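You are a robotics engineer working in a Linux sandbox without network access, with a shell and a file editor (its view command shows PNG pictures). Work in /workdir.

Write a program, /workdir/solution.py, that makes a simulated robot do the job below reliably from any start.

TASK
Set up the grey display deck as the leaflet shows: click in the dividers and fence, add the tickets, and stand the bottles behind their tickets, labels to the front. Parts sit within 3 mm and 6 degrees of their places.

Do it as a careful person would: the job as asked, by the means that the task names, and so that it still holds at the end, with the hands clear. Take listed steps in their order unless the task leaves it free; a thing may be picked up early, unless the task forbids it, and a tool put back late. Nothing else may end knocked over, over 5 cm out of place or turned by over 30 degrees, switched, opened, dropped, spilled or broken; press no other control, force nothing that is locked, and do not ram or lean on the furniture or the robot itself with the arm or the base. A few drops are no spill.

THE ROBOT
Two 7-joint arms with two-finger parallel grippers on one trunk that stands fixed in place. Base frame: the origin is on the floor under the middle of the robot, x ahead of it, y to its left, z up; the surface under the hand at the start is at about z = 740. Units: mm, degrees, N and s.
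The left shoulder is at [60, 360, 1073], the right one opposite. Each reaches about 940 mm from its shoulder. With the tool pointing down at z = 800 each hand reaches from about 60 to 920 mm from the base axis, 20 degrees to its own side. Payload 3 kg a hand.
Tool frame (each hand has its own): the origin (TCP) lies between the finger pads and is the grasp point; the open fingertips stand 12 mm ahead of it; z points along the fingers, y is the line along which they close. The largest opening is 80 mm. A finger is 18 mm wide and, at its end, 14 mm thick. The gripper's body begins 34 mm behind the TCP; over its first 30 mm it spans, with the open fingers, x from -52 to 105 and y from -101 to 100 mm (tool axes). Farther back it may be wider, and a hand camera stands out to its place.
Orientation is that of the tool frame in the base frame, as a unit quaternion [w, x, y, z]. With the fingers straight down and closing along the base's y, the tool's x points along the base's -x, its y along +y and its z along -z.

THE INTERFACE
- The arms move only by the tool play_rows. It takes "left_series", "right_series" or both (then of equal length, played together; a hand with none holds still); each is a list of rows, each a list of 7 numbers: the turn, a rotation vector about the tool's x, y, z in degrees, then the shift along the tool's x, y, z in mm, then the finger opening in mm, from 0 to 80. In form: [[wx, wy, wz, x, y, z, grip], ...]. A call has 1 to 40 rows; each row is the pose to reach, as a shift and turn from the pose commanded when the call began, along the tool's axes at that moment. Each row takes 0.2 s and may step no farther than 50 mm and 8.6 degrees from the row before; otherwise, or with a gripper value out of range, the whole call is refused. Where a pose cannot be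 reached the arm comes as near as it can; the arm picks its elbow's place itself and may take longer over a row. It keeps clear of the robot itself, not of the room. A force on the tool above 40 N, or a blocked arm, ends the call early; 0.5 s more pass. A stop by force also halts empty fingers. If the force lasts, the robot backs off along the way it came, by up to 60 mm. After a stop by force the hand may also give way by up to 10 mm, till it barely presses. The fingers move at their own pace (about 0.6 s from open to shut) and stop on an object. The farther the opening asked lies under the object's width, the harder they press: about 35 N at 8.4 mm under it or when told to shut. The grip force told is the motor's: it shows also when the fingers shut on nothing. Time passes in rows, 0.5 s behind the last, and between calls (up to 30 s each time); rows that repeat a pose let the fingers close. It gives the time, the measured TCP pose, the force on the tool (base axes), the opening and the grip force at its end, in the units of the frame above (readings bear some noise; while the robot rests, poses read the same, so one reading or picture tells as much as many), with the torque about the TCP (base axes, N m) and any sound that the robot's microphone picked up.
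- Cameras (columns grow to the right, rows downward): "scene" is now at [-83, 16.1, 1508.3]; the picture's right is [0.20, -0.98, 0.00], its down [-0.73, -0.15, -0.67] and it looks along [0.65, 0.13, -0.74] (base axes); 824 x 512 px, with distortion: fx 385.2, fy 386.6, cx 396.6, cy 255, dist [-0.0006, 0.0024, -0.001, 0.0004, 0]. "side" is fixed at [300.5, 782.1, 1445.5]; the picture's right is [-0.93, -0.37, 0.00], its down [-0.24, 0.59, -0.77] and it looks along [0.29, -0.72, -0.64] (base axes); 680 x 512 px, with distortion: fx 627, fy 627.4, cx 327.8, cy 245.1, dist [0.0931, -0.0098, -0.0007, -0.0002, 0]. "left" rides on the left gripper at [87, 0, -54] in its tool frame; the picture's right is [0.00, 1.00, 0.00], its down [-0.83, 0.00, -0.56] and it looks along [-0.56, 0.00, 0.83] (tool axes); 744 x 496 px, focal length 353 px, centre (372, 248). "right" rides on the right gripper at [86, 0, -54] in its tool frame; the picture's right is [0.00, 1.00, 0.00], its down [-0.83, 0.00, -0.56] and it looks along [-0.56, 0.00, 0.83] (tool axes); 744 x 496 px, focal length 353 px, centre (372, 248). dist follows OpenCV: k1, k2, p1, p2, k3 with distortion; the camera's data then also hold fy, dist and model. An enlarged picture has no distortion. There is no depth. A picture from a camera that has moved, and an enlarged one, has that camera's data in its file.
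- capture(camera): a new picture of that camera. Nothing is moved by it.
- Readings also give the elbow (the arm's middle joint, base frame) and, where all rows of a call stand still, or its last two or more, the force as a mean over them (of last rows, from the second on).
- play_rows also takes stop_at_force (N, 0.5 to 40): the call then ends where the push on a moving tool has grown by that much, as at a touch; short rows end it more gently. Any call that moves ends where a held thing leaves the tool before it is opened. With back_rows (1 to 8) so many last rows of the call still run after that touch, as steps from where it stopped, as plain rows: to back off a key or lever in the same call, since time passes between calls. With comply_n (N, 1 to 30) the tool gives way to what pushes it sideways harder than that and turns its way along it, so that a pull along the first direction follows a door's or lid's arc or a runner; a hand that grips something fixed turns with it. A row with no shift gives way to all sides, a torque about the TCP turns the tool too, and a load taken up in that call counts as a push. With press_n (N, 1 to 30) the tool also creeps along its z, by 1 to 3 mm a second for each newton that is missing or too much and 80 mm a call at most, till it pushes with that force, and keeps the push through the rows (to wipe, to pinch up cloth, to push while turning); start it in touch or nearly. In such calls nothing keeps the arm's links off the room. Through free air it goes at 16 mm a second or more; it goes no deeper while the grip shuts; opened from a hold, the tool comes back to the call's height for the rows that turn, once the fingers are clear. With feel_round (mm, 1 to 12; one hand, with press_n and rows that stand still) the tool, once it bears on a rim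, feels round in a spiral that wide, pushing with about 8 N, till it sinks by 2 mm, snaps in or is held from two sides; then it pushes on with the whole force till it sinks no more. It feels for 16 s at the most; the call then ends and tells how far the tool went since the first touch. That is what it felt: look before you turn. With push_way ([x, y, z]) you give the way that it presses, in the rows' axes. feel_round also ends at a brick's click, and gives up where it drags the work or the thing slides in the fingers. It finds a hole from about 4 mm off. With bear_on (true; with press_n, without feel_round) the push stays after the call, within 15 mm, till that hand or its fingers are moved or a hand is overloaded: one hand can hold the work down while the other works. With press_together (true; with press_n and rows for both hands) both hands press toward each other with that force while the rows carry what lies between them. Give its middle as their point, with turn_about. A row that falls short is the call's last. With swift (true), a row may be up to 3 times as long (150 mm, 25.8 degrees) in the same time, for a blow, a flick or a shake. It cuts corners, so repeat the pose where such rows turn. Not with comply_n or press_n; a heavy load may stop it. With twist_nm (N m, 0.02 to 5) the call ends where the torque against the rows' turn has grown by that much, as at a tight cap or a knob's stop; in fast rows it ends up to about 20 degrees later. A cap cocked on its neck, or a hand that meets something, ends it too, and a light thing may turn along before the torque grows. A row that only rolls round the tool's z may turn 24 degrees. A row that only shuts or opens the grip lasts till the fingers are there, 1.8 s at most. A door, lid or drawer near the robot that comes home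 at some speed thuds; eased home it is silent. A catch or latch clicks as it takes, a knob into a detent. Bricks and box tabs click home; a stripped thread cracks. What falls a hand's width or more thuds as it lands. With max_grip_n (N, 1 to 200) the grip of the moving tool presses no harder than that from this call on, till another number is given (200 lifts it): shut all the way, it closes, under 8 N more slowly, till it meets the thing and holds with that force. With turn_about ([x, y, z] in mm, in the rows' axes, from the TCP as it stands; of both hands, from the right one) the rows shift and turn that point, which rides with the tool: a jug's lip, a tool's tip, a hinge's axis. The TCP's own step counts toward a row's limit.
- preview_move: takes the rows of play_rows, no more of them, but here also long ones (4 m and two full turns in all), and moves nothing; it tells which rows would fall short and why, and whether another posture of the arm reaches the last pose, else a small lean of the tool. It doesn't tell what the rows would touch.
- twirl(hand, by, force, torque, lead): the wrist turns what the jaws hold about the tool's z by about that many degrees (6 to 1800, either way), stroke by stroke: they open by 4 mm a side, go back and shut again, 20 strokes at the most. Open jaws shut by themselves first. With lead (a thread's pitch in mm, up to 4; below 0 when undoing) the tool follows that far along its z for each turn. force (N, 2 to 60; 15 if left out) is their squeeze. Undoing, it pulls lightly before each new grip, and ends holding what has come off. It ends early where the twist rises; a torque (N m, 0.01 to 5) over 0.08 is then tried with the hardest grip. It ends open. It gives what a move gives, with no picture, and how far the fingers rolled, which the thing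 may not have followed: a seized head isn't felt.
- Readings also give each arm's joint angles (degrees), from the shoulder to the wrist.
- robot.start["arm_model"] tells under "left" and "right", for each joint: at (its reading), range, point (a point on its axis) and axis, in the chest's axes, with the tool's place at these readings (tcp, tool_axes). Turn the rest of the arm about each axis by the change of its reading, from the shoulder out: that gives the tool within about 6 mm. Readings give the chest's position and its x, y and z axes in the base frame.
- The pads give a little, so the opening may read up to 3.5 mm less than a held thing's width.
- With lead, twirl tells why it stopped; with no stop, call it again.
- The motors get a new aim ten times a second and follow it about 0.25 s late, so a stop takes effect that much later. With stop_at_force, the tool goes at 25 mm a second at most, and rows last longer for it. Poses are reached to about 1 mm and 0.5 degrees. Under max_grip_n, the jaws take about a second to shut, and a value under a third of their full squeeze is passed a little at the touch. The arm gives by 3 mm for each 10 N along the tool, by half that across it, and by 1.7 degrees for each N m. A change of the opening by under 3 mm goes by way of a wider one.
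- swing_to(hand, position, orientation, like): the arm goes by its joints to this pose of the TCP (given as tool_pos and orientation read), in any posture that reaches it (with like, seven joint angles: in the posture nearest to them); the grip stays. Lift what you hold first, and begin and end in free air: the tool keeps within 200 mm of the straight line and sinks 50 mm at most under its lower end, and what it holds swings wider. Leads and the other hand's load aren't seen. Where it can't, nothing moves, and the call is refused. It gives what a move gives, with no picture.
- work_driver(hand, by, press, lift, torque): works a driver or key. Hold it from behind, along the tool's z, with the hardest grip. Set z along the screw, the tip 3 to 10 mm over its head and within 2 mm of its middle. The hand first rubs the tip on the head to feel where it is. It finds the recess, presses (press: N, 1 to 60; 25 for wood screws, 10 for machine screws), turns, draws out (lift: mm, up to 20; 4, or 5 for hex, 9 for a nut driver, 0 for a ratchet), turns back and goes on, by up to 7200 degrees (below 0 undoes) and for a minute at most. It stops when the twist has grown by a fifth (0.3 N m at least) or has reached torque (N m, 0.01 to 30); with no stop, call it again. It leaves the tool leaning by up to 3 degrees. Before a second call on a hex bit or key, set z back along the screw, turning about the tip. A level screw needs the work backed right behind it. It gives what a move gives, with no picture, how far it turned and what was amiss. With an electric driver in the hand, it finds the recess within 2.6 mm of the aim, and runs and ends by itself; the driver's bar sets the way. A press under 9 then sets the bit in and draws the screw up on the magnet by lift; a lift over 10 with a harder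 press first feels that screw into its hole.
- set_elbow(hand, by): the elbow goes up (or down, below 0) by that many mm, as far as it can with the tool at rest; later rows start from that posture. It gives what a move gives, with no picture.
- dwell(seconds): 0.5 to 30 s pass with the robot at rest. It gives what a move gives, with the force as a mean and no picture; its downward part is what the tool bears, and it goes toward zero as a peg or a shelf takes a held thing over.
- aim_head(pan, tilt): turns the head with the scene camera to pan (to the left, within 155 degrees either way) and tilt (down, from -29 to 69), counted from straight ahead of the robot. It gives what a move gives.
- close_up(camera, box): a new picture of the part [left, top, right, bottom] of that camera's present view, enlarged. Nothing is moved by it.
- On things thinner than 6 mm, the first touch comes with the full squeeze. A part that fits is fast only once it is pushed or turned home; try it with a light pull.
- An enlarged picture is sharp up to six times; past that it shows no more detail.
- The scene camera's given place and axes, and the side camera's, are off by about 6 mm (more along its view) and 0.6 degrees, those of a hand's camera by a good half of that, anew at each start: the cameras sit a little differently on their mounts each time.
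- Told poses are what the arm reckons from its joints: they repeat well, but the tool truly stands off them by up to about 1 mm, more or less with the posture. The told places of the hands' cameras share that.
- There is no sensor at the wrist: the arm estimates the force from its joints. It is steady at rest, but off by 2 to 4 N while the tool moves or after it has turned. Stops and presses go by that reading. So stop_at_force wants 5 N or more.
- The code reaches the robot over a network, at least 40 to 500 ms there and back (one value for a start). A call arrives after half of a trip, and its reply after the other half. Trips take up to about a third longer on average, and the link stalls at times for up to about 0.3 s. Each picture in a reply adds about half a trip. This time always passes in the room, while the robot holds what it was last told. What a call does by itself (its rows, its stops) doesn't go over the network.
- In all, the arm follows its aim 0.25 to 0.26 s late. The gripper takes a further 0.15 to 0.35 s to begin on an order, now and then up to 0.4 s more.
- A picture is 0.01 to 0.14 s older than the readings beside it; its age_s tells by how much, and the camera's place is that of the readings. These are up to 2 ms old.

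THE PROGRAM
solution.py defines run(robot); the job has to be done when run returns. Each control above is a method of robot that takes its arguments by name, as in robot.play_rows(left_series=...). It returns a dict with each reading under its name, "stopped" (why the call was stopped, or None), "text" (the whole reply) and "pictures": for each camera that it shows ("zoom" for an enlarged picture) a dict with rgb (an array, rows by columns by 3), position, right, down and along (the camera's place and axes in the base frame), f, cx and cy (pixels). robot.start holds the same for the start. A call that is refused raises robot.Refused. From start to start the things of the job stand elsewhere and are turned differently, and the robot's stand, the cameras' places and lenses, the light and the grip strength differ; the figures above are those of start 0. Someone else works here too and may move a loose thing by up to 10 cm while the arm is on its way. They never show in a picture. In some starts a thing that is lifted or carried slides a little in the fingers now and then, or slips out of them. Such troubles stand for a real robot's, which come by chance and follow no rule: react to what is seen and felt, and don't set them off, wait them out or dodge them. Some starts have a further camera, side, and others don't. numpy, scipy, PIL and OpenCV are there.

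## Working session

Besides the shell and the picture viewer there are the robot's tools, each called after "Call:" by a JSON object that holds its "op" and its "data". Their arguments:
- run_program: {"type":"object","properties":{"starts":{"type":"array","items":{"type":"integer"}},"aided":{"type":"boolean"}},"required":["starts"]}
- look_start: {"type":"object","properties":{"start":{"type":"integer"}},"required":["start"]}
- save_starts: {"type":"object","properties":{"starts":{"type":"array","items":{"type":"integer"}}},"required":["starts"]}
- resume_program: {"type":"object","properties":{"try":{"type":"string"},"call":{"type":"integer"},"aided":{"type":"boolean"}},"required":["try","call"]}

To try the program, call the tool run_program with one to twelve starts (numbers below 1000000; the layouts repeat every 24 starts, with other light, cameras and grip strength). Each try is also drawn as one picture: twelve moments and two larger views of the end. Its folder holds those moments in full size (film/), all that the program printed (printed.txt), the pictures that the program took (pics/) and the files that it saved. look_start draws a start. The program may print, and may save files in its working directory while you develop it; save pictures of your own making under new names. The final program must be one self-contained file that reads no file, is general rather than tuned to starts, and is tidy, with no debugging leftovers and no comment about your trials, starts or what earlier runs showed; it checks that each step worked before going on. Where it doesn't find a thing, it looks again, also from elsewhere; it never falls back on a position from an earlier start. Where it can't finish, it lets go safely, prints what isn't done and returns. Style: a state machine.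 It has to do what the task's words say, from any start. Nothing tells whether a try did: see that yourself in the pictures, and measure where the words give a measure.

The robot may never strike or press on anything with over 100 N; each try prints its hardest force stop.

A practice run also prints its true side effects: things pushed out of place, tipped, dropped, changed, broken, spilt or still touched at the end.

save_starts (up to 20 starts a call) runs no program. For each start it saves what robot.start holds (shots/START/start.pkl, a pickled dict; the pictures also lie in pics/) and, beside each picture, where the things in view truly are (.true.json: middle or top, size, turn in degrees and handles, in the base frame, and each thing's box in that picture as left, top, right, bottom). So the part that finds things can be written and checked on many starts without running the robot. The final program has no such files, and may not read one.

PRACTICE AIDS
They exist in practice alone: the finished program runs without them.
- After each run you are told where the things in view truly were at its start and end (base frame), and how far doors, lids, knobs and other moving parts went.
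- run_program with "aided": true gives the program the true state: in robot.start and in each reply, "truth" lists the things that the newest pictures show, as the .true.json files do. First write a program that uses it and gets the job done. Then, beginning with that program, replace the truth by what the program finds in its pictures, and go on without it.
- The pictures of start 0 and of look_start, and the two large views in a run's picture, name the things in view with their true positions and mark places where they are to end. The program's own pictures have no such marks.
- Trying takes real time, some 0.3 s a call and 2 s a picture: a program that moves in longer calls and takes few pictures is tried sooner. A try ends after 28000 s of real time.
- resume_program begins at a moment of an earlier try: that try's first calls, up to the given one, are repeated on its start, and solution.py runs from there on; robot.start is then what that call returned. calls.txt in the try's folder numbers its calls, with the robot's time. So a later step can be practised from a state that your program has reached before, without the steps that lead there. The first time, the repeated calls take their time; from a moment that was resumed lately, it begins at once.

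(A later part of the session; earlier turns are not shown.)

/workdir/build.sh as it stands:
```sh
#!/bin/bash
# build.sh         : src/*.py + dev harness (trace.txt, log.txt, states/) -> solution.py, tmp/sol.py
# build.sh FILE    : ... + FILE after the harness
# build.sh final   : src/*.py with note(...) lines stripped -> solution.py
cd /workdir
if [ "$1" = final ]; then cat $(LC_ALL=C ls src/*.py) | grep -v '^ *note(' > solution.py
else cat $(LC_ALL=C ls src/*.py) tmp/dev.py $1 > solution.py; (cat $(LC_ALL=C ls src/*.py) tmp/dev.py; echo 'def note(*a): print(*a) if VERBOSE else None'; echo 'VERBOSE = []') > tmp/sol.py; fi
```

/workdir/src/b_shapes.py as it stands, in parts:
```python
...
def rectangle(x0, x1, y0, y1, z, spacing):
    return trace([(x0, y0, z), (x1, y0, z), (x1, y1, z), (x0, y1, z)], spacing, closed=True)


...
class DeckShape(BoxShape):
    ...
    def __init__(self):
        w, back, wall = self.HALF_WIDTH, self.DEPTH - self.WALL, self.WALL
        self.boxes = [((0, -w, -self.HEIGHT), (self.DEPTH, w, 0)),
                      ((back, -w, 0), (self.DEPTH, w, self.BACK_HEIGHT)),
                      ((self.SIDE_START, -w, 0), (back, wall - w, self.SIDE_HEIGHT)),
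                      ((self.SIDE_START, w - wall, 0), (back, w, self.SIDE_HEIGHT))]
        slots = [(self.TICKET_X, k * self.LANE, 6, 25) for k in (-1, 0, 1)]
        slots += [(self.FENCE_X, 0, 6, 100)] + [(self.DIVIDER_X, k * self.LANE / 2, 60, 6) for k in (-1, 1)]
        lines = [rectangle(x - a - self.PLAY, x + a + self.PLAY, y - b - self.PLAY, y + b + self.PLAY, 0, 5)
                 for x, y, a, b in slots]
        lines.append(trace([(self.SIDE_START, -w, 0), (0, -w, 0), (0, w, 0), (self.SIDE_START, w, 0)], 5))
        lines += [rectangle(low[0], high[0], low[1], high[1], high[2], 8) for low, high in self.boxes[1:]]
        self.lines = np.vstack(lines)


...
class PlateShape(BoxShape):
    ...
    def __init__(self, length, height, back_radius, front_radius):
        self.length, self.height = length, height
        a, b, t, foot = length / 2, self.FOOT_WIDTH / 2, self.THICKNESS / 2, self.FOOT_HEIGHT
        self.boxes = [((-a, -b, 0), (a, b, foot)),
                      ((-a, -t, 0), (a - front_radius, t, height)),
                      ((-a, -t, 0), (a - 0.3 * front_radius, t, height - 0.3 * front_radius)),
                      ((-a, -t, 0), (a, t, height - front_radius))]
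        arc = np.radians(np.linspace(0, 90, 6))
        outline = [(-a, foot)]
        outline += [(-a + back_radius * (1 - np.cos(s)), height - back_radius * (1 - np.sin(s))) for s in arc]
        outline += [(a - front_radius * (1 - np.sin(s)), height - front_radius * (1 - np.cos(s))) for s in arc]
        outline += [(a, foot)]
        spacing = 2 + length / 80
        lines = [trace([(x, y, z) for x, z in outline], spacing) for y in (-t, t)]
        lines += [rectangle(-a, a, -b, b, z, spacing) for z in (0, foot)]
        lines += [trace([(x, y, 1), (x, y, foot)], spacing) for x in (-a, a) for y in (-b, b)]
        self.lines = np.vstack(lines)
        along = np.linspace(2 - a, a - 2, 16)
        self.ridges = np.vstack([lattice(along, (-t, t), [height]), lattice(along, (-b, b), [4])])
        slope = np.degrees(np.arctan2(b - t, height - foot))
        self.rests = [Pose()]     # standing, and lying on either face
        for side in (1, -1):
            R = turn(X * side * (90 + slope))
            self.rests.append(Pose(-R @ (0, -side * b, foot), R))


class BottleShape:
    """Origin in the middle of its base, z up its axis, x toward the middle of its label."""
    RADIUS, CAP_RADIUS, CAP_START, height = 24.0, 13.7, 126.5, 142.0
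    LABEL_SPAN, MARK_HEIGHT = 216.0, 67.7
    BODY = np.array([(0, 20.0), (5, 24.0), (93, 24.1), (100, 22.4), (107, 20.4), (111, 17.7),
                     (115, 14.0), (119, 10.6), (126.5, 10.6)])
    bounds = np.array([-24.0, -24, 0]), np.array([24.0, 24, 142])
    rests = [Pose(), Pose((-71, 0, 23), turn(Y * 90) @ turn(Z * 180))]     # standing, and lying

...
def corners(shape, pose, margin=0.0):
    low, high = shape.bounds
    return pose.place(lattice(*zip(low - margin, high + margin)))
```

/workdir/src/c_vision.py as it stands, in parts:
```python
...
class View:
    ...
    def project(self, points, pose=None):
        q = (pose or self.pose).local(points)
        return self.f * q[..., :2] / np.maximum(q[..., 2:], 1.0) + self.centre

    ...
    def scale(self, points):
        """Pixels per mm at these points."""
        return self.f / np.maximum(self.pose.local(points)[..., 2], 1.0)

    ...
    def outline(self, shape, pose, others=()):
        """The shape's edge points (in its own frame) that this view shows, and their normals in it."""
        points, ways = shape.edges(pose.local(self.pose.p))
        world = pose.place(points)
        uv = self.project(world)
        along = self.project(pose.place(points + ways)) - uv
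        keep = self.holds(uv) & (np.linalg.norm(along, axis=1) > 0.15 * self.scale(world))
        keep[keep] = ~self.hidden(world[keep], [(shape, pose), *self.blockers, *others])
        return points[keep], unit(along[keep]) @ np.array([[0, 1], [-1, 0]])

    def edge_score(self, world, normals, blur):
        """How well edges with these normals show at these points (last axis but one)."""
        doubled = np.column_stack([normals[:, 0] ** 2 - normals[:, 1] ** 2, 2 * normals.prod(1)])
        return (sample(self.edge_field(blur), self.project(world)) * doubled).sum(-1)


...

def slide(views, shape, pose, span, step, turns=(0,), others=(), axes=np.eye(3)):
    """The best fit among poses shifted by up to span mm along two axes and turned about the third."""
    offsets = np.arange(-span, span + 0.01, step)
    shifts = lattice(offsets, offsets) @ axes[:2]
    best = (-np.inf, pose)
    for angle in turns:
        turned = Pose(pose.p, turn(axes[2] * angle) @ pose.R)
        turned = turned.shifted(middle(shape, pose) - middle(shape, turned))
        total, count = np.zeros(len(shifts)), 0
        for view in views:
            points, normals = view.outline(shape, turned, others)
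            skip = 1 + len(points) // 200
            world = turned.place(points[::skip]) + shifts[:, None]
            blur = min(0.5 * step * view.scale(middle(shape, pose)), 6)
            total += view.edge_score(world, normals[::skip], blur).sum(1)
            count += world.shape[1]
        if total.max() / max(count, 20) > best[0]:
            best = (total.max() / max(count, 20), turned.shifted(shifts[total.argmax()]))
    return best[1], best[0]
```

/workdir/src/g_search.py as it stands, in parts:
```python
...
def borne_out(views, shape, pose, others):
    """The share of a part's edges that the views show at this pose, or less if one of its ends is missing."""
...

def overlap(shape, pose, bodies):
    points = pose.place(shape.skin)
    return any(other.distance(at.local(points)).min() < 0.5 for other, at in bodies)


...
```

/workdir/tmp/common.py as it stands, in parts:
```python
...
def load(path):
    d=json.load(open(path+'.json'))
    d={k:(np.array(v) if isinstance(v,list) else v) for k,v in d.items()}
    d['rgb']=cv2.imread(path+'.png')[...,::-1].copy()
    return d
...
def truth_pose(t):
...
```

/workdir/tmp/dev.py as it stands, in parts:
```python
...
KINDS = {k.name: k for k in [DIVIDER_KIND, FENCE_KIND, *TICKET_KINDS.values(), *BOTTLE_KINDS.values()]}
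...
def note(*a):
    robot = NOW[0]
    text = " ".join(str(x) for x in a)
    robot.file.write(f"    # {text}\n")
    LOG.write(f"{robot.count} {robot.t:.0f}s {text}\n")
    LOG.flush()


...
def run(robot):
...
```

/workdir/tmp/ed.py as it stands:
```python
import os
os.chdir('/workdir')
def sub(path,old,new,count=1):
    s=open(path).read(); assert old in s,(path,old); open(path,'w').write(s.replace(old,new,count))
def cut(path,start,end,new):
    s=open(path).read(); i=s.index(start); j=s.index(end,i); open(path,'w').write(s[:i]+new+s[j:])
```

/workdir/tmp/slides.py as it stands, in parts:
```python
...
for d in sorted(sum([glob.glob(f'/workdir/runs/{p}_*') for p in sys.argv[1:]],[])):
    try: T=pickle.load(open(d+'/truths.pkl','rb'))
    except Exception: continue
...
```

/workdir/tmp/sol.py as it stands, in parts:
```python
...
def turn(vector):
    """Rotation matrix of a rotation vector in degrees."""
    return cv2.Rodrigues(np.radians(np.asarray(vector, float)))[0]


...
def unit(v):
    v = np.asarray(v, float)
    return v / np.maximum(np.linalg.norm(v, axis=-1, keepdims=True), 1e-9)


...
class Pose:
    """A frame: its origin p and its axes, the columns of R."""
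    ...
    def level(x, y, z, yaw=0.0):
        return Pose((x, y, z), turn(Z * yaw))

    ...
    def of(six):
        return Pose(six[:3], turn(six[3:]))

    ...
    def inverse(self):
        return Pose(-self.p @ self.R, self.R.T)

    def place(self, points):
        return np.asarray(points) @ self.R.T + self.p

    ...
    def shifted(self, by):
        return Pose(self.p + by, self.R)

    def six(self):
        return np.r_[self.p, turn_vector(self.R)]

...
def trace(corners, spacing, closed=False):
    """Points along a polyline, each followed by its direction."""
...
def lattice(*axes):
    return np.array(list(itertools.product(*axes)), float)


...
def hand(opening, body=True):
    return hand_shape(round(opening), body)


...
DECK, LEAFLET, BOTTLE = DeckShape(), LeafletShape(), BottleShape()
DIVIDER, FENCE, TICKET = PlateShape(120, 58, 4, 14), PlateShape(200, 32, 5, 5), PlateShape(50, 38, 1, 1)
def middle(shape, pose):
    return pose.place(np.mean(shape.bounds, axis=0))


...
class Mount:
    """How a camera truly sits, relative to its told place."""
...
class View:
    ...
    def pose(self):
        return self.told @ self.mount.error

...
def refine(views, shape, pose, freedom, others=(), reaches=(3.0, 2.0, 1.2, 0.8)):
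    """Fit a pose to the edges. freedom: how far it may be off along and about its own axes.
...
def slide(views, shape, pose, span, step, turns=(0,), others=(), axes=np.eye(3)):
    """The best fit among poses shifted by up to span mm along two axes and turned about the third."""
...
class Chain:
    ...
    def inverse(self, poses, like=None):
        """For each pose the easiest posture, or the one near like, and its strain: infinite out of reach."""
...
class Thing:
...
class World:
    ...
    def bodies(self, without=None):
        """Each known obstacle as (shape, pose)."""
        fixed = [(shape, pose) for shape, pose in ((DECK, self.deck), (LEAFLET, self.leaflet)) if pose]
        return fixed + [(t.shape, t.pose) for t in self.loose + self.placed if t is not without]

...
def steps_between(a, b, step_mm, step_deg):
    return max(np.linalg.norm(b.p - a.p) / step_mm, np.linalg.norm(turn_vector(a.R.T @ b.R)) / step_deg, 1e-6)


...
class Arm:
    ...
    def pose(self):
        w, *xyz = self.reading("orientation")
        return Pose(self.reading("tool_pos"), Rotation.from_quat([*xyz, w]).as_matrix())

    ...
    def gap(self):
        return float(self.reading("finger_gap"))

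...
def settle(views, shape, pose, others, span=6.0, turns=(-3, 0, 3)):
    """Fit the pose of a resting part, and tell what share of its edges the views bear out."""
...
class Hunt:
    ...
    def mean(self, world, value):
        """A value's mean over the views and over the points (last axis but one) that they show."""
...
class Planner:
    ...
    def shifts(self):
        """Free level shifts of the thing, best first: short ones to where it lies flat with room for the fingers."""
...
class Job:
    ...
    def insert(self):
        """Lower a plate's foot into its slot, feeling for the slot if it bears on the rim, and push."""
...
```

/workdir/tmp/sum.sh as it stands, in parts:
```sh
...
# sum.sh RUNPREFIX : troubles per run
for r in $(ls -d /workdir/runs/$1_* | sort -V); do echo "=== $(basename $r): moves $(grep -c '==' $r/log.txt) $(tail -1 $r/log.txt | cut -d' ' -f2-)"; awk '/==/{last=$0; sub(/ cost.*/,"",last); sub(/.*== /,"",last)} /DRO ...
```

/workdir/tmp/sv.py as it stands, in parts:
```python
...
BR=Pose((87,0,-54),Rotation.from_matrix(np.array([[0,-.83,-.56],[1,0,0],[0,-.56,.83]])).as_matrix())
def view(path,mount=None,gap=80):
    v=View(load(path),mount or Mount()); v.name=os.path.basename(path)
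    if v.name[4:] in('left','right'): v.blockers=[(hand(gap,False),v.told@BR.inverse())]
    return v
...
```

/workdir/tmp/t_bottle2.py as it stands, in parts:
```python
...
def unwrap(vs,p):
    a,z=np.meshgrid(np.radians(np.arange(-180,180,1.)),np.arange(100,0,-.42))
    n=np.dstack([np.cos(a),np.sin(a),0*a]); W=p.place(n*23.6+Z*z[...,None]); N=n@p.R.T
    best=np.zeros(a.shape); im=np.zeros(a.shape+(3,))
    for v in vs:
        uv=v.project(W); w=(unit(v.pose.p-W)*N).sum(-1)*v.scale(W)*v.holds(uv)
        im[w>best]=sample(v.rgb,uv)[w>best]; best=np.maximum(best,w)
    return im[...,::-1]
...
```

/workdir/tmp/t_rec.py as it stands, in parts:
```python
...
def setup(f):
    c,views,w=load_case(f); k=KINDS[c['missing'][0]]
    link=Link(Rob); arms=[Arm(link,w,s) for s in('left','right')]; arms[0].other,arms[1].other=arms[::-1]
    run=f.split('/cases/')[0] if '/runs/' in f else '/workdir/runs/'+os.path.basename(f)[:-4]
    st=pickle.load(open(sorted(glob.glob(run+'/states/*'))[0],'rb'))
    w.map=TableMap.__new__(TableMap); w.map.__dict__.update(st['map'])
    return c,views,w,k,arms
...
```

```bash
cd /workdir && awk '$1>=457 && $1<=463' runs/020_start14/trace.txt | cut -c1-210; for r in 020_start11:87 020_start12:125 020_start13:50 020_start14:52 020_start14:71 020_start14:97; do n=${r#*:}; awk -v n=$n '$1>=n-1 && $1<=n' runs/${r%:*}/trace.txt | cut -c1-190; done
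```

```text
457 1025s cpu0.0 play_rows l n4 p[498.3 -41.9 927.4] z[ 56 -32 -77] q[ 73  19 -24 139  28 -16 -96] f[ 2  0 -4] gap 19.9  | 
458 1026s cpu0.4 play_rows l n2 p[498.3 -42.2 946.9] z[ 56 -32 -77] q[ 80  17 -31 139  31 -12 -98] f[ 0 -2 -4] gap 19.9  | 
459 1031s cpu0.0 swing_to l n0 p[ 370.2  540.2 1109.2] z[   0    0 -100] q[-39 -36   8 147   5  69 -55] f[0 0 0] gap 19.9  | 
460 1032s cpu0.0 play_rows l n1 p[ 370.1  539.8 1110.7] z[   0    0 -100] q[-39 -36   8 147   5  69 -54] f[0 2 0] gap 19.9  | 
461 1035s cpu0.5 swing_to r n0 p[535.1 -34.7 817. ] z[-50   0 -87] q[  17   41   15   98    5   69 -152] f[ 0 -2  2] gap 0.0  | 
462 1036s cpu0.0 play_rows r n2 p[535.4 -34.3 817.5] z[-50   0 -87] q[  17   41   15   98    5   69 -152] f[-1 -1  1] gap 0.0  | stopped in row 1 (right hand): the held thing left the tool; the commanded pose i
463 1038s cpu0.0 play_rows r n1 p[535.3 -34.5 816.9] z[-50   0 -87] q[  17   41   15   98    5   69 -152] f[-1 -1  2] gap 19.9  | 
86 203s cpu0.1 close_up scene
87 208s cpu1.0 play_rows l n13 p[698.5 136.1 844.7] z[   0    0 -100] q[18 38  2 97 -1 44 19] f[ 1 -4 -3] gap 0.0  | stopped in row 13 (left hand): the held thing left the tool; the commande
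124 271s cpu0.1 close_up scene
125 275s cpu1.0 play_rows l n13 p[688.7  33.9 879.5] z[   0    0 -100] q[  14   42   17   88  -14   53 -137] f[0 0 2] gap 0.0  | stopped in row 10 (left hand): the held thing left the tool; 
49 134s cpu0.0 play_rows r n1 p[ 760.9 -157.5  789. ] z[   0    0 -100] q[13 54  5 79 -5 47 21] f[0 1 0] gap 3.5  | 
50 136s cpu0.0 play_rows r n4 p[ 761.6 -157.7  819.7] z[   0    0 -100] q[12 50  5 80 -5 50 20] f[1 1 0] gap 0.0  | 
51 126s cpu0.0 play_rows r n4 p[ 806.  -114.9  819.5] z[ 34   3 -94] q[ 14  53   5  81 -17  27  26] f[0 1 0] gap 3.5  | 
52 129s cpu0.6 play_rows r n13 p[771.1 -32.1 864.7] z[ 26  18 -95] q[  9  50  19  82 -18  32  -3] f[-1  1  2] gap 0.0  | stopped in row 10 (right hand): the held thing left the tool; the com
70 169s cpu0.0 play_rows r n1 p[ 797.6 -103.3  790.1] z[ 34   4 -94] q[  8  57  14  80 -32  27  33] f[ 1  1 -1] gap 3.5  | 
71 171s cpu0.0 play_rows r n4 p[ 797.4 -103.3  819.5] z[ 34   4 -94] q[  6  54  17  81 -33  29  33] f[ 3 -1 -2] gap 0.0  | 
96 218s cpu0.1 close_up scene
97 223s cpu1.1 play_rows r n13 p[797.7  14.4 876.5] z[ 34   1 -94] q[ 37  58 -14  65   3  41  29] f[1 2 0] gap 0.0  | stopped in row 12 (right hand): the held thing left the tool; the comman
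```

```bash
cd /workdir/tmp && cat sv.py | head -40; cat ../runs/020_start15/pics/281_left.json | head -c 700; grep -n "def truth" -A14 common.py ds.py | head -50
```

```text
import sys,glob,json,os,pickle,re
sys.path.insert(0,'/workdir/tmp')
from common import *
from sol import *
import sol
np.set_printoptions(suppress=True,precision=2,linewidth=160)
BR=Pose((87,0,-54),Rotation.from_matrix(np.array([[0,-.83,-.56],[1,0,0],[0,-.56,.83]])).as_matrix())
def view(path,mount=None,gap=80):
    v=View(load(path),mount or Mount()); v.name=os.path.basename(path)
    if v.name[4:] in('left','right'): v.blockers=[(hand(gap,False),v.told@BR.inverse())]
    return v
def surveys(run):
    names=[f[:-5] for f in sorted(glob.glob(run+'/pics/*.json'),key=lambda f:int(os.path.basename(f).split('_')[0])) if not os.path.basename(f).startswith('000')]
    out=[]
    for i,n in enumerate(names):
        if n.endswith('scene') and len(names)>i+12 and all(m.endswith(('left','right')) for m in names[i+3:i+13]):
            g={'scene':[view(n)],'zoom':[view(m) for m in names[i+1:i+3]],'left':[],'right':[]}; mounts={'left':Mount(),'right':Mount()}
            j=i+3
            while j<len(names) and not names[j].endswith('zoom'):
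                s=names[j].split('_')[-1]; g[s].append(view(names[j],mounts[s],80)); j+=1
            g['zoom']+=[view(m) for m in names[j:j+2]]
            out.append(g)
    return out
def true_deck(view):
    d=find_deck(view,740); return Pose((round((d.p[0]-588)/50)*50+588,round(d.p[1]/50)*50,758))
{"position": [601.7, 135.4, 848.7], "right": [1.0, 0.0023, 0.0], "down": [0.0019, -0.827, 0.5623], "along": [0.0013, -0.5623, -0.827], "f": 353.2, "cx": 372.0, "cy": 248.0, "age_s": 0.019}common.py:25:def truth_pose(t):
common.py-26-    from sol import Pose,turn,Z,X,Y,DIVIDER,FENCE,TICKET,BOTTLE
common.py-27-    n=t['name']; c=np.array(t['centre'],float)
common.py-28-    kind='pine' if 'pine' in n else 'rose' if 'rose' in n else 'whitener' if 'whitener' in n else ''
common.py-29-    if 'divider' in n: return 'divider',DIVIDER,Pose.level(c[0],c[1],c[2]-29,t['yaw']-90)
common.py-30-    if 'fence' in n: return 'fence',FENCE,Pose.level(c[0],c[1],c[2]-16,t['yaw'])
common.py-31-    if 'ticket' in n: return kind+' ticket',TICKET,Pose.level(c[0],c[1],c[2]-19,t['yaw'])
common.py-32-    if 'bottle' in n and 'small' in n:
common.py-33-        R=turn(Z*(t['yaw']-90)) if t['tilt']<40 else turn(Z*(t['yaw']+90))@turn(Y*90)@turn(Z*180)
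common.py-34-        return kind+' bottle',BOTTLE,Pose(c-R[:,2]*71,R)
common.py-35-    return None,None,None
--
ds.py:6:def truth(start):
ds.py-7-    seen={}
ds.py-8-    for f in glob.glob(f'/workdir/shots/{start%24}/pics/*.true.json'):
ds.py-9-        for t in json.load(open(f))['things']:
ds.py-10-            n,s,p=truth_pose(t)
ds.py-11-            if n: seen[(n,tuple(t['centre']))]=(n,s,p)
ds.py-12-    return list(seen.values())
ds.py-13-def dataset(run):
ds.py-14-    start=int(run.split('start')[-1]); cache=run+'/cal.pkl'
ds.py-15-    mounts={k:Mount() for k in ('left','right')}
ds.py-16-    views={'left':[],'right':[],'zoom':[],'scene':[]}
ds.py-17-    for f in sorted(glob.glob(run+'/pics/*.json')):
ds.py-18-        b=os.path.basename(f)[:-5]; cam=b[4:]
ds.py-19-        if b.startswith('000') or cam not in views: continue
ds.py-20-        v=View(load(f[:-5]),mounts.get(cam) or Mount()); v.name=b
```

```bash
cd /workdir/tmp && cat > events.py <<'EOF'
"""Looks of earlier aided runs: (run, call, tag, views, world, name, shape, true pose)."""
from sv import *
def events(run,tags=('sight','kept','inspect')):
    try: T=pickle.load(open(run+'/truths.pkl','rb'))
    except Exception: return
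    pics=sorted([f[:-5] for f in glob.glob(run+'/pics/*.json') if not os.path.basename(f).startswith('000')],key=lambda f:int(os.path.basename(f).split('_')[0]))
    shots={}; gaps={}; tools={}; i=0; gap={'l':80,'r':80}
    for l in open(run+'/trace.txt'):
        m=re.match(r'(\d+) \S+ \S+ (capture|close_up) ',l)
        if m: shots[int(m[1])]=pics[i]; gaps[int(m[1])]=dict(gap); i+=1
        m=re.match(r'\d+ \S+ \S+ \w+ (\w) n.* gap (\S+)',l)
        if m: gap[m[1]]=float(m[2])
    states=sorted(int(os.path.basename(f)[:-4]) for f in glob.glob(run+'/states/*'))
    title=''
    for l in open(run+'/log.txt'):
        w=l.split()
        if '==' in l: title=l.split('==')[1].split('cost')[0]
        if len(w)<3 or w[2] not in tags or 'TRUE' not in l: continue
        c=int(w[0]); calls=[c] if w[2]=='sight' else [c-1,c]
        st=pickle.load(open(f'{run}/states/{max(s for s in states if s<=c)}.pkl','rb'))
        side=shots[calls[0]].split('_')[-1]
        if side not in('left','right'): continue
        mounts=[Mount(Pose.of(e)) for e in st['mounts']]
        views=[view(shots[calls[0]],mounts[1+(side=='right')],gaps[calls[0]][side[0]])]
        tool=views[0].told@BR.inverse()
        if len(calls)>1:
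            views.append(view(shots[c],mounts[0])); views[1].blockers=[(hand(gaps[c][side[0]]),tool)]
        world=World(st['table']); world.deck,world.leaflet=Pose.of(st['deck']),Pose.of(st['leaflet'])
        things=[Thing(KINDS[n],Pose(p,R)) for n,p,R,s in st['things']]
        word=[k for k in('divider','fence','ticket','bottle') if k in title][0]
        ts=[t for k in calls for t in T.get(k,[]) if word in t['name'] and 'centre' in t and truth_pose(t)[0] and (word!='ticket' or title.split()[1] in t['name'])]
        if not ts: continue
        ahead=tool.place(Z*30)
        t=min(ts,key=lambda t:np.linalg.norm(t['centre']-ahead)); n,shape,pose=truth_pose(t)
        same=[x for x in things if x.kind.name==n]
        if not same: continue
        old=[x for x in things if x is things[st['steps'][st['step']][2]]] if False else []
        me=min(same[:],key=lambda x:np.linalg.norm(x.pose.p-pose.p)+1e3*(things.index(x)>=st['n_loose']))
        world.loose=[x for x in things if x is not me]
        yield dict(run=run[-11:],call=c,tag=w[2],views=views,world=world,name=n,shape=shape,pose=pose,tilt=t['tilt'],tool=tool,line=l.strip())
EOF
cat > t_len.py <<'EOF'
from events import *
from multiprocessing import Pool
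cv2.setNumThreads(1)
def one(run):
    out=[]; rng=np.random.default_rng(0)
    for e in events(run,('sight',)):
        if e['shape'] is BOTTLE or e['tilt']: continue
        near=np.linalg.norm(e['tool'].p-e['pose'].p)<90
        errs=[]
        for d in (-2,2):
            prior=e['pose']@Pose.level(d,rng.normal()*.7,0,rng.normal()*.7); prior.p[2]=e['world'].table
            p=settle(e['views'],e['shape'],prior,e['world'].bodies(),3 if near else 10)[0]
            errs.append((e['pose'].inverse()@p).p[0])
        out.append((e['name'].split()[-1],near,errs,e['run'],e['call']))
    return out
if __name__=='__main__':
    runs=[r for p in('018','019','020') for r in sorted(glob.glob(f'/workdir/runs/{p}_*')) if not r.endswith('20_start16')]
    R=sum(Pool(2).map(one,runs,1),[])
    for n in('ticket','divider','fence'):
        for near in(False,True):
            E=np.array([r[2] for r in R if r[0]==n and r[1]==near]); a=np.abs(E)
            print(n,'near' if near else 'far ',len(E),'rms %.2f'%np.sqrt((E**2).mean()),'>2.2: %d >3.2: %d'%((a>2.2).sum(),(a>3.2).sum()),[(r[3],r[4],np.round(r[2],1).tolist()) for r in R if r[0]==n and r[1]==near and np.abs(r[2]).max()>3.2][:4])
EOF
cd .. && ./build.sh tmp/exp_drop.py && cd tmp && time python3 t_len.py
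```

```text
ticket far  41 rms 1.76 >2.2: 10 >3.2: 2 [('020_start11', 273, [7.2, 7.9])]
ticket near 41 rms 1.53 >2.2: 11 >3.2: 3 [('/019_start6', 248, [-3.3, -0.3]), ('/019_start6', 272, [0.8, 5.4]), ('020_start11', 275, [-2.6, 6.0])]
divider far  42 rms 2.68 >2.2: 19 >3.2: 15 [('/018_start5', 97, [-5.1, 3.6]), ('020_start11', 78, [-8.3, -2.2]), ('020_start12', 62, [-6.9, -0.3]), ('020_start12', 116, [4.0, 5.5])]
divider near 42 rms 1.91 >2.2: 12 >3.2: 9 [('020_start11', 80, [-5.2, -0.1]), ('020_start12', 118, [4.5, 9.1]), ('020_start12', 140, [3.4, -1.8]), ('020_start13', 88, [1.5, -3.6])]
fence far  20 rms 4.39 >2.2: 25 >3.2: 24 [('018_start10', 94, [-7.2, -3.3]), ('018_start10', 109, [-10.3, -1.9]), ('/018_start5', 124, [-5.9, -5.1]), ('/018_start6', 95, [-0.6, -5.0])]
fence near 20 rms 2.43 >2.2: 15 >3.2: 8 [('018_start10', 96, [-3.5, 0.5]), ('018_start10', 111, [1.0, 4.3]), ('/018_start5', 126, [-4.7, 1.2]), ('/018_start8', 98, [-4.5, 1.7])]
real	0m22.395s
user	0m37.581s
sys	0m2.190s
```

```bash
cd /workdir && python3 - <<'EOF'
import sys; sys.path.insert(0,'tmp')
from ed import *
sub('src/b_shapes.py','''        lines += [rectangle(-a, a, -b, b, z, spacing) for z in (0, foot)]
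''','''        lines += [trace([(-a, y, z), (a, y, z)], spacing) for y in (-b, b) for z in (0, foot)]
        lines += [trace([(x, -b, z), (x, b, z)], 1.5) for x in (-a, a) for z in (0, foot)]
''')
sub('src/b_shapes.py','''        self.lines = np.vstack(lines)
        along = np''','''        self.lines, self.corners = np.vstack(lines), np.array(outline[1:-1]).reshape(2, -1, 2)
        along = np''')
sub('src/b_shapes.py','''            self.rests.append(Pose(-R @ (0, -side * b, foot), R))
''','''            self.rests.append(Pose(-R @ (0, -side * b, foot), R))

    def edges(self, eye):
        """Its sharp edges, and where the eye's rays graze its round corners."""
        lines = [self.lines]
        for corner in self.corners:
            bearings = np.unwrap(np.arctan2(*(corner - eye[::2]).T))
            lines += [trace([(corner[i, 0], y, corner[i, 1]) for y in (-1.2, 1.2)], 0.3)
                      for i in (bearings.argmin(), bearings.argmax()) if 0 < i < len(corner) - 1]
        return np.vstack(lines)[:, :3], np.vstack(lines)[:, 3:]
''')
EOF
./build.sh tmp/exp_drop.py && cd tmp && python3 t_len.py | cut -c1-200
cd /workdir && python3 - <<'EOF'
import sys; sys.path.insert(0,'tmp')
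from ed import *
sub('src/c_vision.py','''            world = turned.place(points[::skip]) + shifts[:, None]
''','''            world = turned.place(points[::skip]) + shifts[:, None]
            if span < 15:
                ways = view.ways[::skip] @ turned.R.T
                world -= (shifts @ ways.T)[..., None] * ways
''')
sub('src/c_vision.py','''        return points[keep], unit(along''','''        self.ways = ways[keep]
        return points[keep], unit(along''')
sub('src/c_vision.py','''        if total.max() / max(count, 20) > best[0]:
''','''        total -= 0.01 * count * (shifts ** 2).sum(1) / span ** 2
        if total.max() / max(count, 20) > best[0]:
''')
EOF
./build.sh tmp/exp_drop.py && cd tmp && python3 t_len.py | cut -c1-200
```

```text
ticket far  41 rms 1.50 >2.2: 5 >3.2: 2 [('020_start11', 273, [7.3, 7.5])]
ticket near 41 rms 1.11 >2.2: 5 >3.2: 0 []
divider far  42 rms 2.72 >2.2: 16 >3.2: 11 [('020_start11', 78, [-8.3, -2.2]), ('020_start12', 116, [4.0, 5.5]), ('020_start12', 138, [3.8, 4.1]), ('020_start13', 86, [-8.0, -7.3])]
divider near 42 rms 1.94 >2.2: 12 >3.2: 10 [('/018_start7', 74, [-3.3, 0.8]), ('020_start11', 80, [-5.2, -0.1]), ('020_start12', 118, [4.5, 9.1]), ('020_start12', 140, [3.4, -3.1])]
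fence far  20 rms 2.58 >2.2: 6 >3.2: 5 [('018_start10', 109, [-10.3, -1.9]), ('020_start14', 361, [6.4, 4.7]), ('020_start15', 187, [5.1, 5.0])]
fence near 20 rms 2.63 >2.2: 21 >3.2: 8 [('018_start10', 96, [-3.5, 0.5]), ('018_start10', 111, [1.0, 4.3]), ('/018_start5', 126, [-5.8, 1.3]), ('/018_start8', 98, [-4.5, 2.6])]
ticket far  41 rms 1.83 >2.2: 5 >3.2: 3 [('020_start11', 273, [7.3, 7.5]), ('020_start11', 419, [1.7, 10.0])]
ticket near 41 rms 1.38 >2.2: 9 >3.2: 3 [('/018_start6', 122, [-0.2, 4.3]), ('/018_start9', 180, [0.2, 4.0]), ('020_start11', 275, [-0.7, 3.5])]
divider far  42 rms 2.80 >2.2: 16 >3.2: 12 [('020_start11', 78, [-7.3, -2.2]), ('020_start12', 116, [4.0, 5.5]), ('020_start12', 138, [3.8, 4.1]), ('020_start13', 45, [-2.0, 12.2])]
divider near 42 rms 1.64 >2.2: 11 >3.2: 8 [('/018_start7', 74, [-3.3, 0.8]), ('020_start12', 118, [4.5, 1.3]), ('020_start12', 140, [3.4, -3.1]), ('020_start13', 88, [1.5, -3.6])]
fence far  20 rms 2.29 >2.2: 5 >3.2: 5 [('018_start10', 94, [-5.8, 2.1]), ('018_start10', 109, [3.8, 1.0]), ('020_start12', 163, [-8.9, 1.1]), ('020_start14', 361, [-0.5, 4.7])]
fence near 20 rms 2.40 >2.2: 17 >3.2: 6 [('018_start10', 96, [-2.0, 3.5]), ('018_start10', 111, [1.0, 4.3]), ('/018_start5', 126, [-5.8, 1.4]), ('/018_start9', 101, [-3.8, 3.2])]
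```

```bash
cd /workdir && python3 - <<'EOF'
import sys; sys.path.insert(0,'tmp')
from ed import *
sub('src/c_vision.py','''            if span < 15:
                ways = view.ways[::skip] @ turned.R.T
                world -= (shifts @ ways.T)[..., None] * ways
''','')
sub('src/c_vision.py','''        self.ways = ways[keep]
''','')
EOF
./build.sh tmp/exp_drop.py && cd tmp && cat > x.py <<'EOF'
from events import *
ims=[]
for run,call in (('020_start11',273),('020_start12',116),('020_start13',86),('020_start12',118),('018_start10',111),('020_start14',361)):
    e=[e for e in events('/workdir/runs/'+run,('sight',)) if e['call']==call][0]; v=e['views'][0]
    prior=e['pose']@Pose((2,0,0)); prior.p[2]=e['world'].table
    p=settle([v],e['shape'],prior,e['world'].bodies(),10)[0]
    im=cv2.resize(v.rgb[...,::-1],None,fx=2,fy=2,interpolation=cv2.INTER_CUBIC)
    for pose,col in((e['pose'],(0,255,0)),(p,(0,0,255))):
        for u in v.project(pose.place(v.outline(e['shape'],pose,e['world'].bodies())[0])): cv2.circle(im,np.rint(u*2+.5).astype(int),1,col,-1)
    u=int(v.project(middle(e['shape'],p))[0]*2); ims.append(im[:,u-120:u+120]); print((e['pose'].inverse()@p).six())
cv2.imwrite('m1.png',np.hstack(ims))
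EOF
python3 x.py
```

```text
[  9.57  -2.42 -18.19   0.     0.     1.31]
[  5.48  -0.28 -18.38   0.     0.    -0.04]
[ -7.91   0.4  -18.78   0.     0.     0.05]
[ 15.95   0.99 -18.38   0.     0.    -3.23]
[ 2.36 -1.23 -0.24  0.    0.   -0.24]
[-0.4  -0.12 -0.18  0.    0.    0.37]
```

```bash
cd /workdir/tmp && sed -i "s/if e\['shape'\] is BOTTLE or e\['tilt'\]: continue/if e['shape'] is BOTTLE or e['tilt'] or abs(e['pose'].p[2]-740)>2: continue/" t_len.py && python3 t_len.py | cut -c1-260
```

```text
ticket far  40 rms 0.93 >2.2: 3 >3.2: 0 []
ticket near 40 rms 1.21 >2.2: 6 >3.2: 2 [('020_start11', 421, [0.2, 3.8]), ('020_start12', 241, [-4.2, 1.0])]
divider far  37 rms 1.12 >2.2: 6 >3.2: 2 [('020_start14', 46, [0.2, -3.3]), ('020_start14', 86, [-0.8, -3.7])]
divider near 37 rms 1.47 >2.2: 8 >3.2: 5 [('/018_start7', 74, [-3.3, 0.8]), ('020_start14', 48, [-4.4, -0.7]), ('020_start14', 68, [-4.2, -0.5]), ('020_start14', 88, [-4.5, 4.5])]
fence far  20 rms 2.50 >2.2: 4 >3.2: 3 [('018_start10', 109, [-10.3, -1.9]), ('020_start13', 194, [-8.6, 1.6]), ('020_start15', 187, [-1.3, 5.0])]
fence near 20 rms 2.40 >2.2: 19 >3.2: 4 [('018_start10', 96, [-3.5, 2.0]), ('018_start10', 111, [-0.5, 3.2]), ('/018_start5', 126, [-5.8, 1.4]), ('020_start15', 189, [-1.9, 4.7])]
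```

```bash
cd /workdir && python3 - <<'EOF'
import sys; sys.path.insert(0,'tmp')
from ed import *
sub('src/g_search.py','''def overlap(shape''','''def fit_held(views, shape, meant, tool, others):
    """The pose of a held part and how well it is borne out; it counts as having slid only if that fits
    clearly better."""
    fits = [refine(views, shape, meant, (2, 1, 1, 0, 0, 0.3 * (shape is not BOTTLE)), others)[0]]
    for turns, swing in (((0,), 0.7), ((-12, -9, -6, -3, 3, 6, 9, 12), 3)):
        slid = slide(views, shape, meant, 12, 1.5, turns, others, tool.R.T[[0, 2, 1]])[0]
        freedom = np.abs(np.array([[3, 0.7, 2], [0.7, swing, 0.5]]) @ tool.R.T @ meant.R).ravel()
        fits.append(refine(views, shape, slid, freedom, others)[0])
    shares = [borne_out(views, shape, pose, others) for pose in fits]
    doubts = [0.03 * steps_between(meant, pose, 3, 2) for pose in fits]
    note("  fits", *["%.2f%s" % (s, (meant.inverse() @ p).six()[[0, 2, 4]]) for s, p in zip(shares, fits)])
    best = np.argmax(np.subtract(shares, np.minimum(doubts, 0.14)))
    return fits[best], shares[best]


def overlap(shape''')
EOF
./build.sh tmp/exp_drop.py && cd tmp && cat > t_held.py <<'EOF'
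from events import *
from multiprocessing import Pool
cv2.setNumThreads(1)
def one(run):
    out=[]
    for e in events(run,('kept',)):
        if e['tilt'] or (e['shape'] is BOTTLE)!=('b' in sys.argv): continue
        if e['shape'] is FENCE and e['call']%2: continue
        w=e['world']; near,far=e['views']; sh=e['shape']
        deck=refine([near],DECK,w.deck,(2,2,.7,.15,.15,.3),w.bodies()[1:]+[(sh,e['pose'])],(3,2,1.2,.8))[0]
        shift=deck@w.deck.inverse(); far.mount=Mount(far.told.inverse()@shift@far.pose)
        true=shift@e['pose']; errs=[]; tool=e['tool']
        for d in ((0,0,0,0,0,0),(3.5,0,0,0,0,0),(0,0,-5,0,0,0),(1,0,0,0,6,0)):
            prior=tool@Pose.of(d)@tool.inverse()@true
            p,s=fit_held(e['views'],sh,prior,tool,w.bodies())
            x=(true.inverse()@p).six(); errs.append([np.hypot(*x[:2]),x[2],np.hypot(*x[3:5]),s])
        out.append((e['name'].split()[-1],np.abs(errs),e['run'],e['call']))
    return out
if __name__=='__main__':
    runs=[r for p in('018','019','020') for r in sorted(glob.glob(f'/workdir/runs/{p}_*')) if not r.endswith('20_start16')]
    R=sum(Pool(2).map(one,runs,1),[])
    for n in sorted(set(r[0] for r in R)):
        E=np.array([r[1] for r in R if r[0]==n]); print(n,len(E))
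        for i,t in enumerate(('none','along','down','turn')):
            bad=[(r[2][-10:],r[3],r[1][i].round(1).tolist()) for r in R if r[0]==n and (r[1][i,0]>2.5 or r[1][i,2]>3)]
            print('  ',t,'rms',np.sqrt((E[:,i,:3]**2).mean(0)),'min share %.2f'%E[:,i,3].min(),'bad',len(bad),bad[:2])
EOF
time python3 t_held.py | cut -c1-220
```

```text
divider 45
   none rms [0.97 0.94 0.61] min share 0.76 bad 0 []
   along rms [1.95 0.95 0.51] min share 0.72 bad 10 [('018_start5', 63, [3.9, 1.1, 0.0, 0.7]), ('018_start5', 112, [4.0, 0.4, 0.2, 0.8])]
   down rms [1.06 2.05 0.58] min share 0.69 bad 1 [('018_start5', 63, [2.5, 4.3, 0.0, 0.7])]
   turn rms [2.74 1.67 3.51] min share 0.67 bad 15 [('18_start10', 83, [6.0, 0.9, 6.0, 0.9]), ('018_start5', 112, [1.4, 4.3, 5.7, 0.8])]
fence 10
   none rms [1.01 0.4  0.27] min share 0.80 bad 0 []
   along rms [1.03 0.43 0.3 ] min share 0.80 bad 0 []
   down rms [1.   0.42 0.3 ] min share 0.80 bad 0 []
   turn rms [1.   0.44 0.32] min share 0.80 bad 0 []
ticket 47
   none rms [0.91 0.6  0.35] min share 0.77 bad 0 []
   along rms [2.4  1.   0.39] min share 0.63 bad 14 [('18_start10', 176, [3.6, 0.3, 0.0, 0.9]), ('018_start5', 191, [3.4, 0.9, 0.0, 0.9])]
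   down rms [1.23 2.58 0.38] min share 0.59 bad 2 [('018_start6', 154, [4.2, 3.8, 0.2, 0.7]), ('20_start15', 242, [3.1, 1.4, 0.1, 0.7])]
   turn rms [2.3  1.21 4.54] min share 0.72 bad 27 [('18_start10', 176, [3.1, 0.5, 6.0, 0.8]), ('018_start5', 191, [0.7, 1.6, 6.3, 0.9])]
real	2m38.597s
user	4m57.376s
sys	0m2.143s
```

```bash
cd /workdir && python3 - <<'EOF'
import sys; sys.path.insert(0,'tmp')
from ed import *
cut('src/c_vision.py','def slide(','    return best[1], best[0]','''def edge_support(views, shape, pose, others, shifts, axes, blur):
    """How well the shape's edges show after each of the shifts; an edge counts by how much it tells
    about shifts along the axes. The blur is in mm."""
    total, count = np.zeros(len(shifts)), 0
    for view in views:
        points, normals = view.outline(shape, pose, others)
        skip = 1 + len(points) * len(shifts) // 100000
        world, normals = pose.place(points[::skip]), normals[::skip]
        motion = ((view.project(world + axes[:, None]) - view.project(world)) * normals).sum(-1) / view.scale(world)
        weights = skip * np.minimum(np.linalg.norm(motion, axis=0), 1)
        pixels = min(blur * view.scale(middle(shape, pose)), 6)
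        total += view.edge_score(world + shifts[:, None], normals, pixels) @ weights
        count += weights.sum()
    return total / max(count, 20)


def slide(views, shape, pose, span, step, turns=(0,), others=(), axes=np.eye(3)):
    """The best fit among poses shifted by up to span mm along two axes and turned about the third."""
    offsets = np.arange(-span, span + 0.01, step)
    shifts = lattice(offsets, offsets) @ axes[:2]
    best = (-np.inf, pose)
    for angle in turns:
        turned = Pose(pose.p, turn(axes[2] * angle) @ pose.R)
        turned = turned.shifted(middle(shape, pose) - middle(shape, turned))
        scores = edge_support(views, shape, turned, others, shifts, axes[:2], step / 2)
        scores -= 0.01 * (shifts ** 2).sum(1) / span ** 2
        if scores.max() > best[0]:
            best = (scores.max(), turned.shifted(shifts[scores.argmax()]))
''')
cut('src/g_search.py','def fit_held(','def overlap','''def fit_held(views, shape, meant, tool, others):
    """The pose of a held part; it counts as having slid between the pads only if that fits clearly better."""
    axes = tool.R.T[[0, 2, 1]]
    fits = [refine(views, shape, meant, (2, 1, 1, 0, 0, 0.3 * (shape is not BOTTLE)), others)[0]]
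    for turns, swing in (((0,), 0.7), ((-12, -9, -6, -3, 3, 6, 9, 12), 3)):
        slid = slide(views, shape, meant, 12, 1.2, turns, others, axes)[0]
        freedom = np.abs(np.array([[3, 0.7, 2], [0.7, swing, 0.5]]) @ tool.R.T @ meant.R).ravel()
        fits.append(refine(views, shape, slid, freedom, others, (1.5, 1.2, 0.8))[0])
    scores = [edge_support(views, shape, pose, others, np.zeros((1, 3)), axes[:2], 0.4)[0] for pose in fits]
    doubts = [min(0.015 * steps_between(meant, pose, 3, 1.5), 0.07) for pose in fits]
    note("  fits", *["%.2f%s" % (s, (meant.inverse() @ p).six()[[0, 2, 4]]) for s, p in zip(scores, fits)])
    return fits[np.argmax(np.subtract(scores, doubts))]


''')
sub('tmp/t_held.py',"p,s=fit_held(e['views'],sh,prior,tool,w.bodies())","p=fit_held(e['views'],sh,prior,tool,w.bodies()); s=borne_out(e['views'],sh,p,w.bodies())")
sub('tmp/t_held.py',"e['shape'] is FENCE and e['call']%2","e['shape'] is FENCE and e['call']%4")
EOF
./build.sh tmp/exp_drop.py && cd tmp && time python3 t_held.py | cut -c1-220; python3 t_len.py | cut -c1-200
```

```text
divider 45
   none rms [4.73 3.05 2.69] min share 0.51 bad 13 [('018_start5', 112, [0.7, 0.3, 6.3, 0.7]), ('018_start6', 57, [4.4, 4.8, 5.5, 0.7])]
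   along rms [4.32 2.72 3.43] min share 0.25 bad 16 [('18_start10', 83, [7.5, 3.7, 8.9, 0.7]), ('018_start5', 63, [4.0, 8.0, 2.8, 0.5])]
   down rms [4.65 2.6  2.69] min share 0.49 bad 13 [('18_start10', 83, [9.8, 3.6, 0.2, 0.7]), ('018_start5', 63, [4.2, 4.1, 6.5, 0.6])]
   turn rms [4.78 3.   2.94] min share 0.32 bad 15 [('18_start10', 83, [10.5, 10.6, 5.9, 0.6]), ('018_start5', 63, [6.9, 0.4, 6.0, 0.6])]
fence 7
   none rms [1.07 0.51 0.42] min share 0.79 bad 0 []
   along rms [1.05 0.51 0.36] min share 0.81 bad 0 []
   down rms [1.07 0.51 0.44] min share 0.78 bad 0 []
   turn rms [1.08 0.63 0.34] min share 0.74 bad 0 []
ticket 47
   none rms [1.21 1.86 1.31] min share 0.71 bad 2 [('018_start5', 187, [5.8, 1.9, 7.5, 0.9]), ('018_start9', 136, [0.5, 7.7, 3.5, 0.7])]
   along rms [1.3  2.71 2.37] min share 0.60 bad 7 [('018_start7', 192, [4.1, 0.7, 0.0, 0.6]), ('018_start9', 136, [0.5, 7.8, 3.6, 0.7])]
   down rms [1.22 3.06 1.1 ] min share 0.45 bad 2 [('018_start5', 187, [5.2, 1.6, 4.9, 0.8]), ('019_start6', 311, [1.2, 6.9, 3.4, 0.8])]
   turn rms [2.25 3.4  2.95] min share 0.51 bad 12 [('018_start5', 191, [2.3, 3.1, 5.8, 0.8]), ('018_start6', 159, [2.3, 6.3, 4.1, 0.8])]
ticket far  40 rms 1.09 >2.2: 4 >3.2: 0 []
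ticket near 40 rms 1.32 >2.2: 9 >3.2: 2 [('020_start11', 421, [-1.4, 3.8]), ('020_start12', 241, [-4.2, 1.0])]
divider far  37 rms 1.23 >2.2: 7 >3.2: 3 [('/018_start7', 72, [4.2, 1.5]), ('020_start14', 46, [0.2, -3.3]), ('020_start14', 86, [0.1, -3.7])]
divider near 37 rms 1.28 >2.2: 5 >3.2: 4 [('/018_start7', 74, [-3.3, 0.8]), ('020_start14', 68, [-4.2, -0.5]), ('020_start14', 88, [-4.5, 4.5])]
fence far  20 rms 2.66 >2.2: 5 >3.2: 4 [('018_start10', 109, [-10.3, -1.9]), ('/018_start8', 114, [-6.2, 0.7]), ('020_start13', 194, [-8.6, 1.5]), ('020_start14', 361, [4.8, -0.5])]
fence near 20 rms 2.32 >2.2: 19 >3.2: 4 [('018_start10', 96, [-3.5, 2.0]), ('018_start10', 111, [-0.5, 3.2]), ('/018_start5', 126, [-5.8, 1.4]), ('020_start15', 140, [-3.3, -0.5])]
real	2m37.815s
user	4m52.643s
sys	0m3.267s
```

```bash
cd /workdir && cp bak/04/src/c_vision.py src/c_vision.py && python3 - <<'EOF'
import sys; sys.path.insert(0,'tmp')
from ed import *
sub('src/c_vision.py','''        if total.max() / max(count, 20) > best[0]:
''','''        total -= 0.01 * count * (shifts ** 2).sum(1) / span ** 2
        if total.max() / max(count, 20) > best[0]:
''')
cut('src/g_search.py','def fit_held(','def overlap','''def fit_held(views, shape, meant, tool, others):
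    """The pose of a held part and how well it is borne out; it counts as having slid between the pads
    only if that fits clearly better."""
    fits = [refine(views, shape, meant, (2, 1, 1, 0.7, 0.3, 0.3 * (shape is not BOTTLE)), others)[0]]
    for turns, swing in (((0,), 0.7), ((-12, -9, -6, -3, 3, 6, 9, 12), 3)):
        slid = slide(views, shape, meant, 12, 1.5, turns, others, tool.R.T[[0, 2, 1]])[0]
        freedom = np.abs(np.array([[3, 0.7, 2], [0.7, swing, 0.5]]) @ tool.R.T @ meant.R).ravel()
        fits.append(refine(views, shape, slid, freedom, others)[0])
    shares = [borne_out(views, shape, pose, others) for pose in fits]
    doubts = [min(0.025 * steps_between(meant, pose, 3, 1.5), 0.14) for pose in fits]
    note("  fits", *["%.2f%s" % (s, (meant.inverse() @ p).six()[[0, 2, 4]]) for s, p in zip(shares, fits)])
    best = np.argmax(np.subtract(shares, doubts))
    return fits[best], shares[best]


''')
sub('tmp/t_held.py',"p=fit_held(e['views'],sh,prior,tool,w.bodies()); s=borne_out(e['views'],sh,p,w.bodies())","p,s=fit_held(e['views'],sh,prior,tool,w.bodies())")
sub('tmp/t_held.py',"        if e['shape'] is FENCE and e['call']%4: continue\n","        if e['shape'] is not DIVIDER or e['pose'].p[2]<790: continue\n")
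EOF
./build.sh tmp/exp_drop.py && cd tmp && time python3 t_held.py | cut -c1-320; cat > x.py <<'EOF'
from events import *
ims=[]
for run in ('018_start5','018_start6','020_start11','020_start14'):
    for e in [e for e in events('/workdir/runs/'+run,('kept',)) if e['shape'] is DIVIDER and e['pose'].p[2]>790][:2]:
        ims.append(cv2.resize(e['views'][1].rgb[...,::-1],(412,256),interpolation=cv2.INTER_AREA))
cv2.imwrite('m1.png',np.vstack([np.hstack(ims[i:i+4]) for i in (0,4)]))
EOF
python3 x.py
```

```text
divider 27
   none rms [0.87 0.86 0.68] min share 0.80 bad 0 []
   along rms [0.85 0.86 0.64] min share 0.75 bad 0 []
   down rms [0.87 0.92 0.73] min share 0.79 bad 0 []
   turn rms [0.87 0.88 0.71] min share 0.78 bad 0 []
real	0m45.982s
user	1m26.216s
sys	0m0.752s
```

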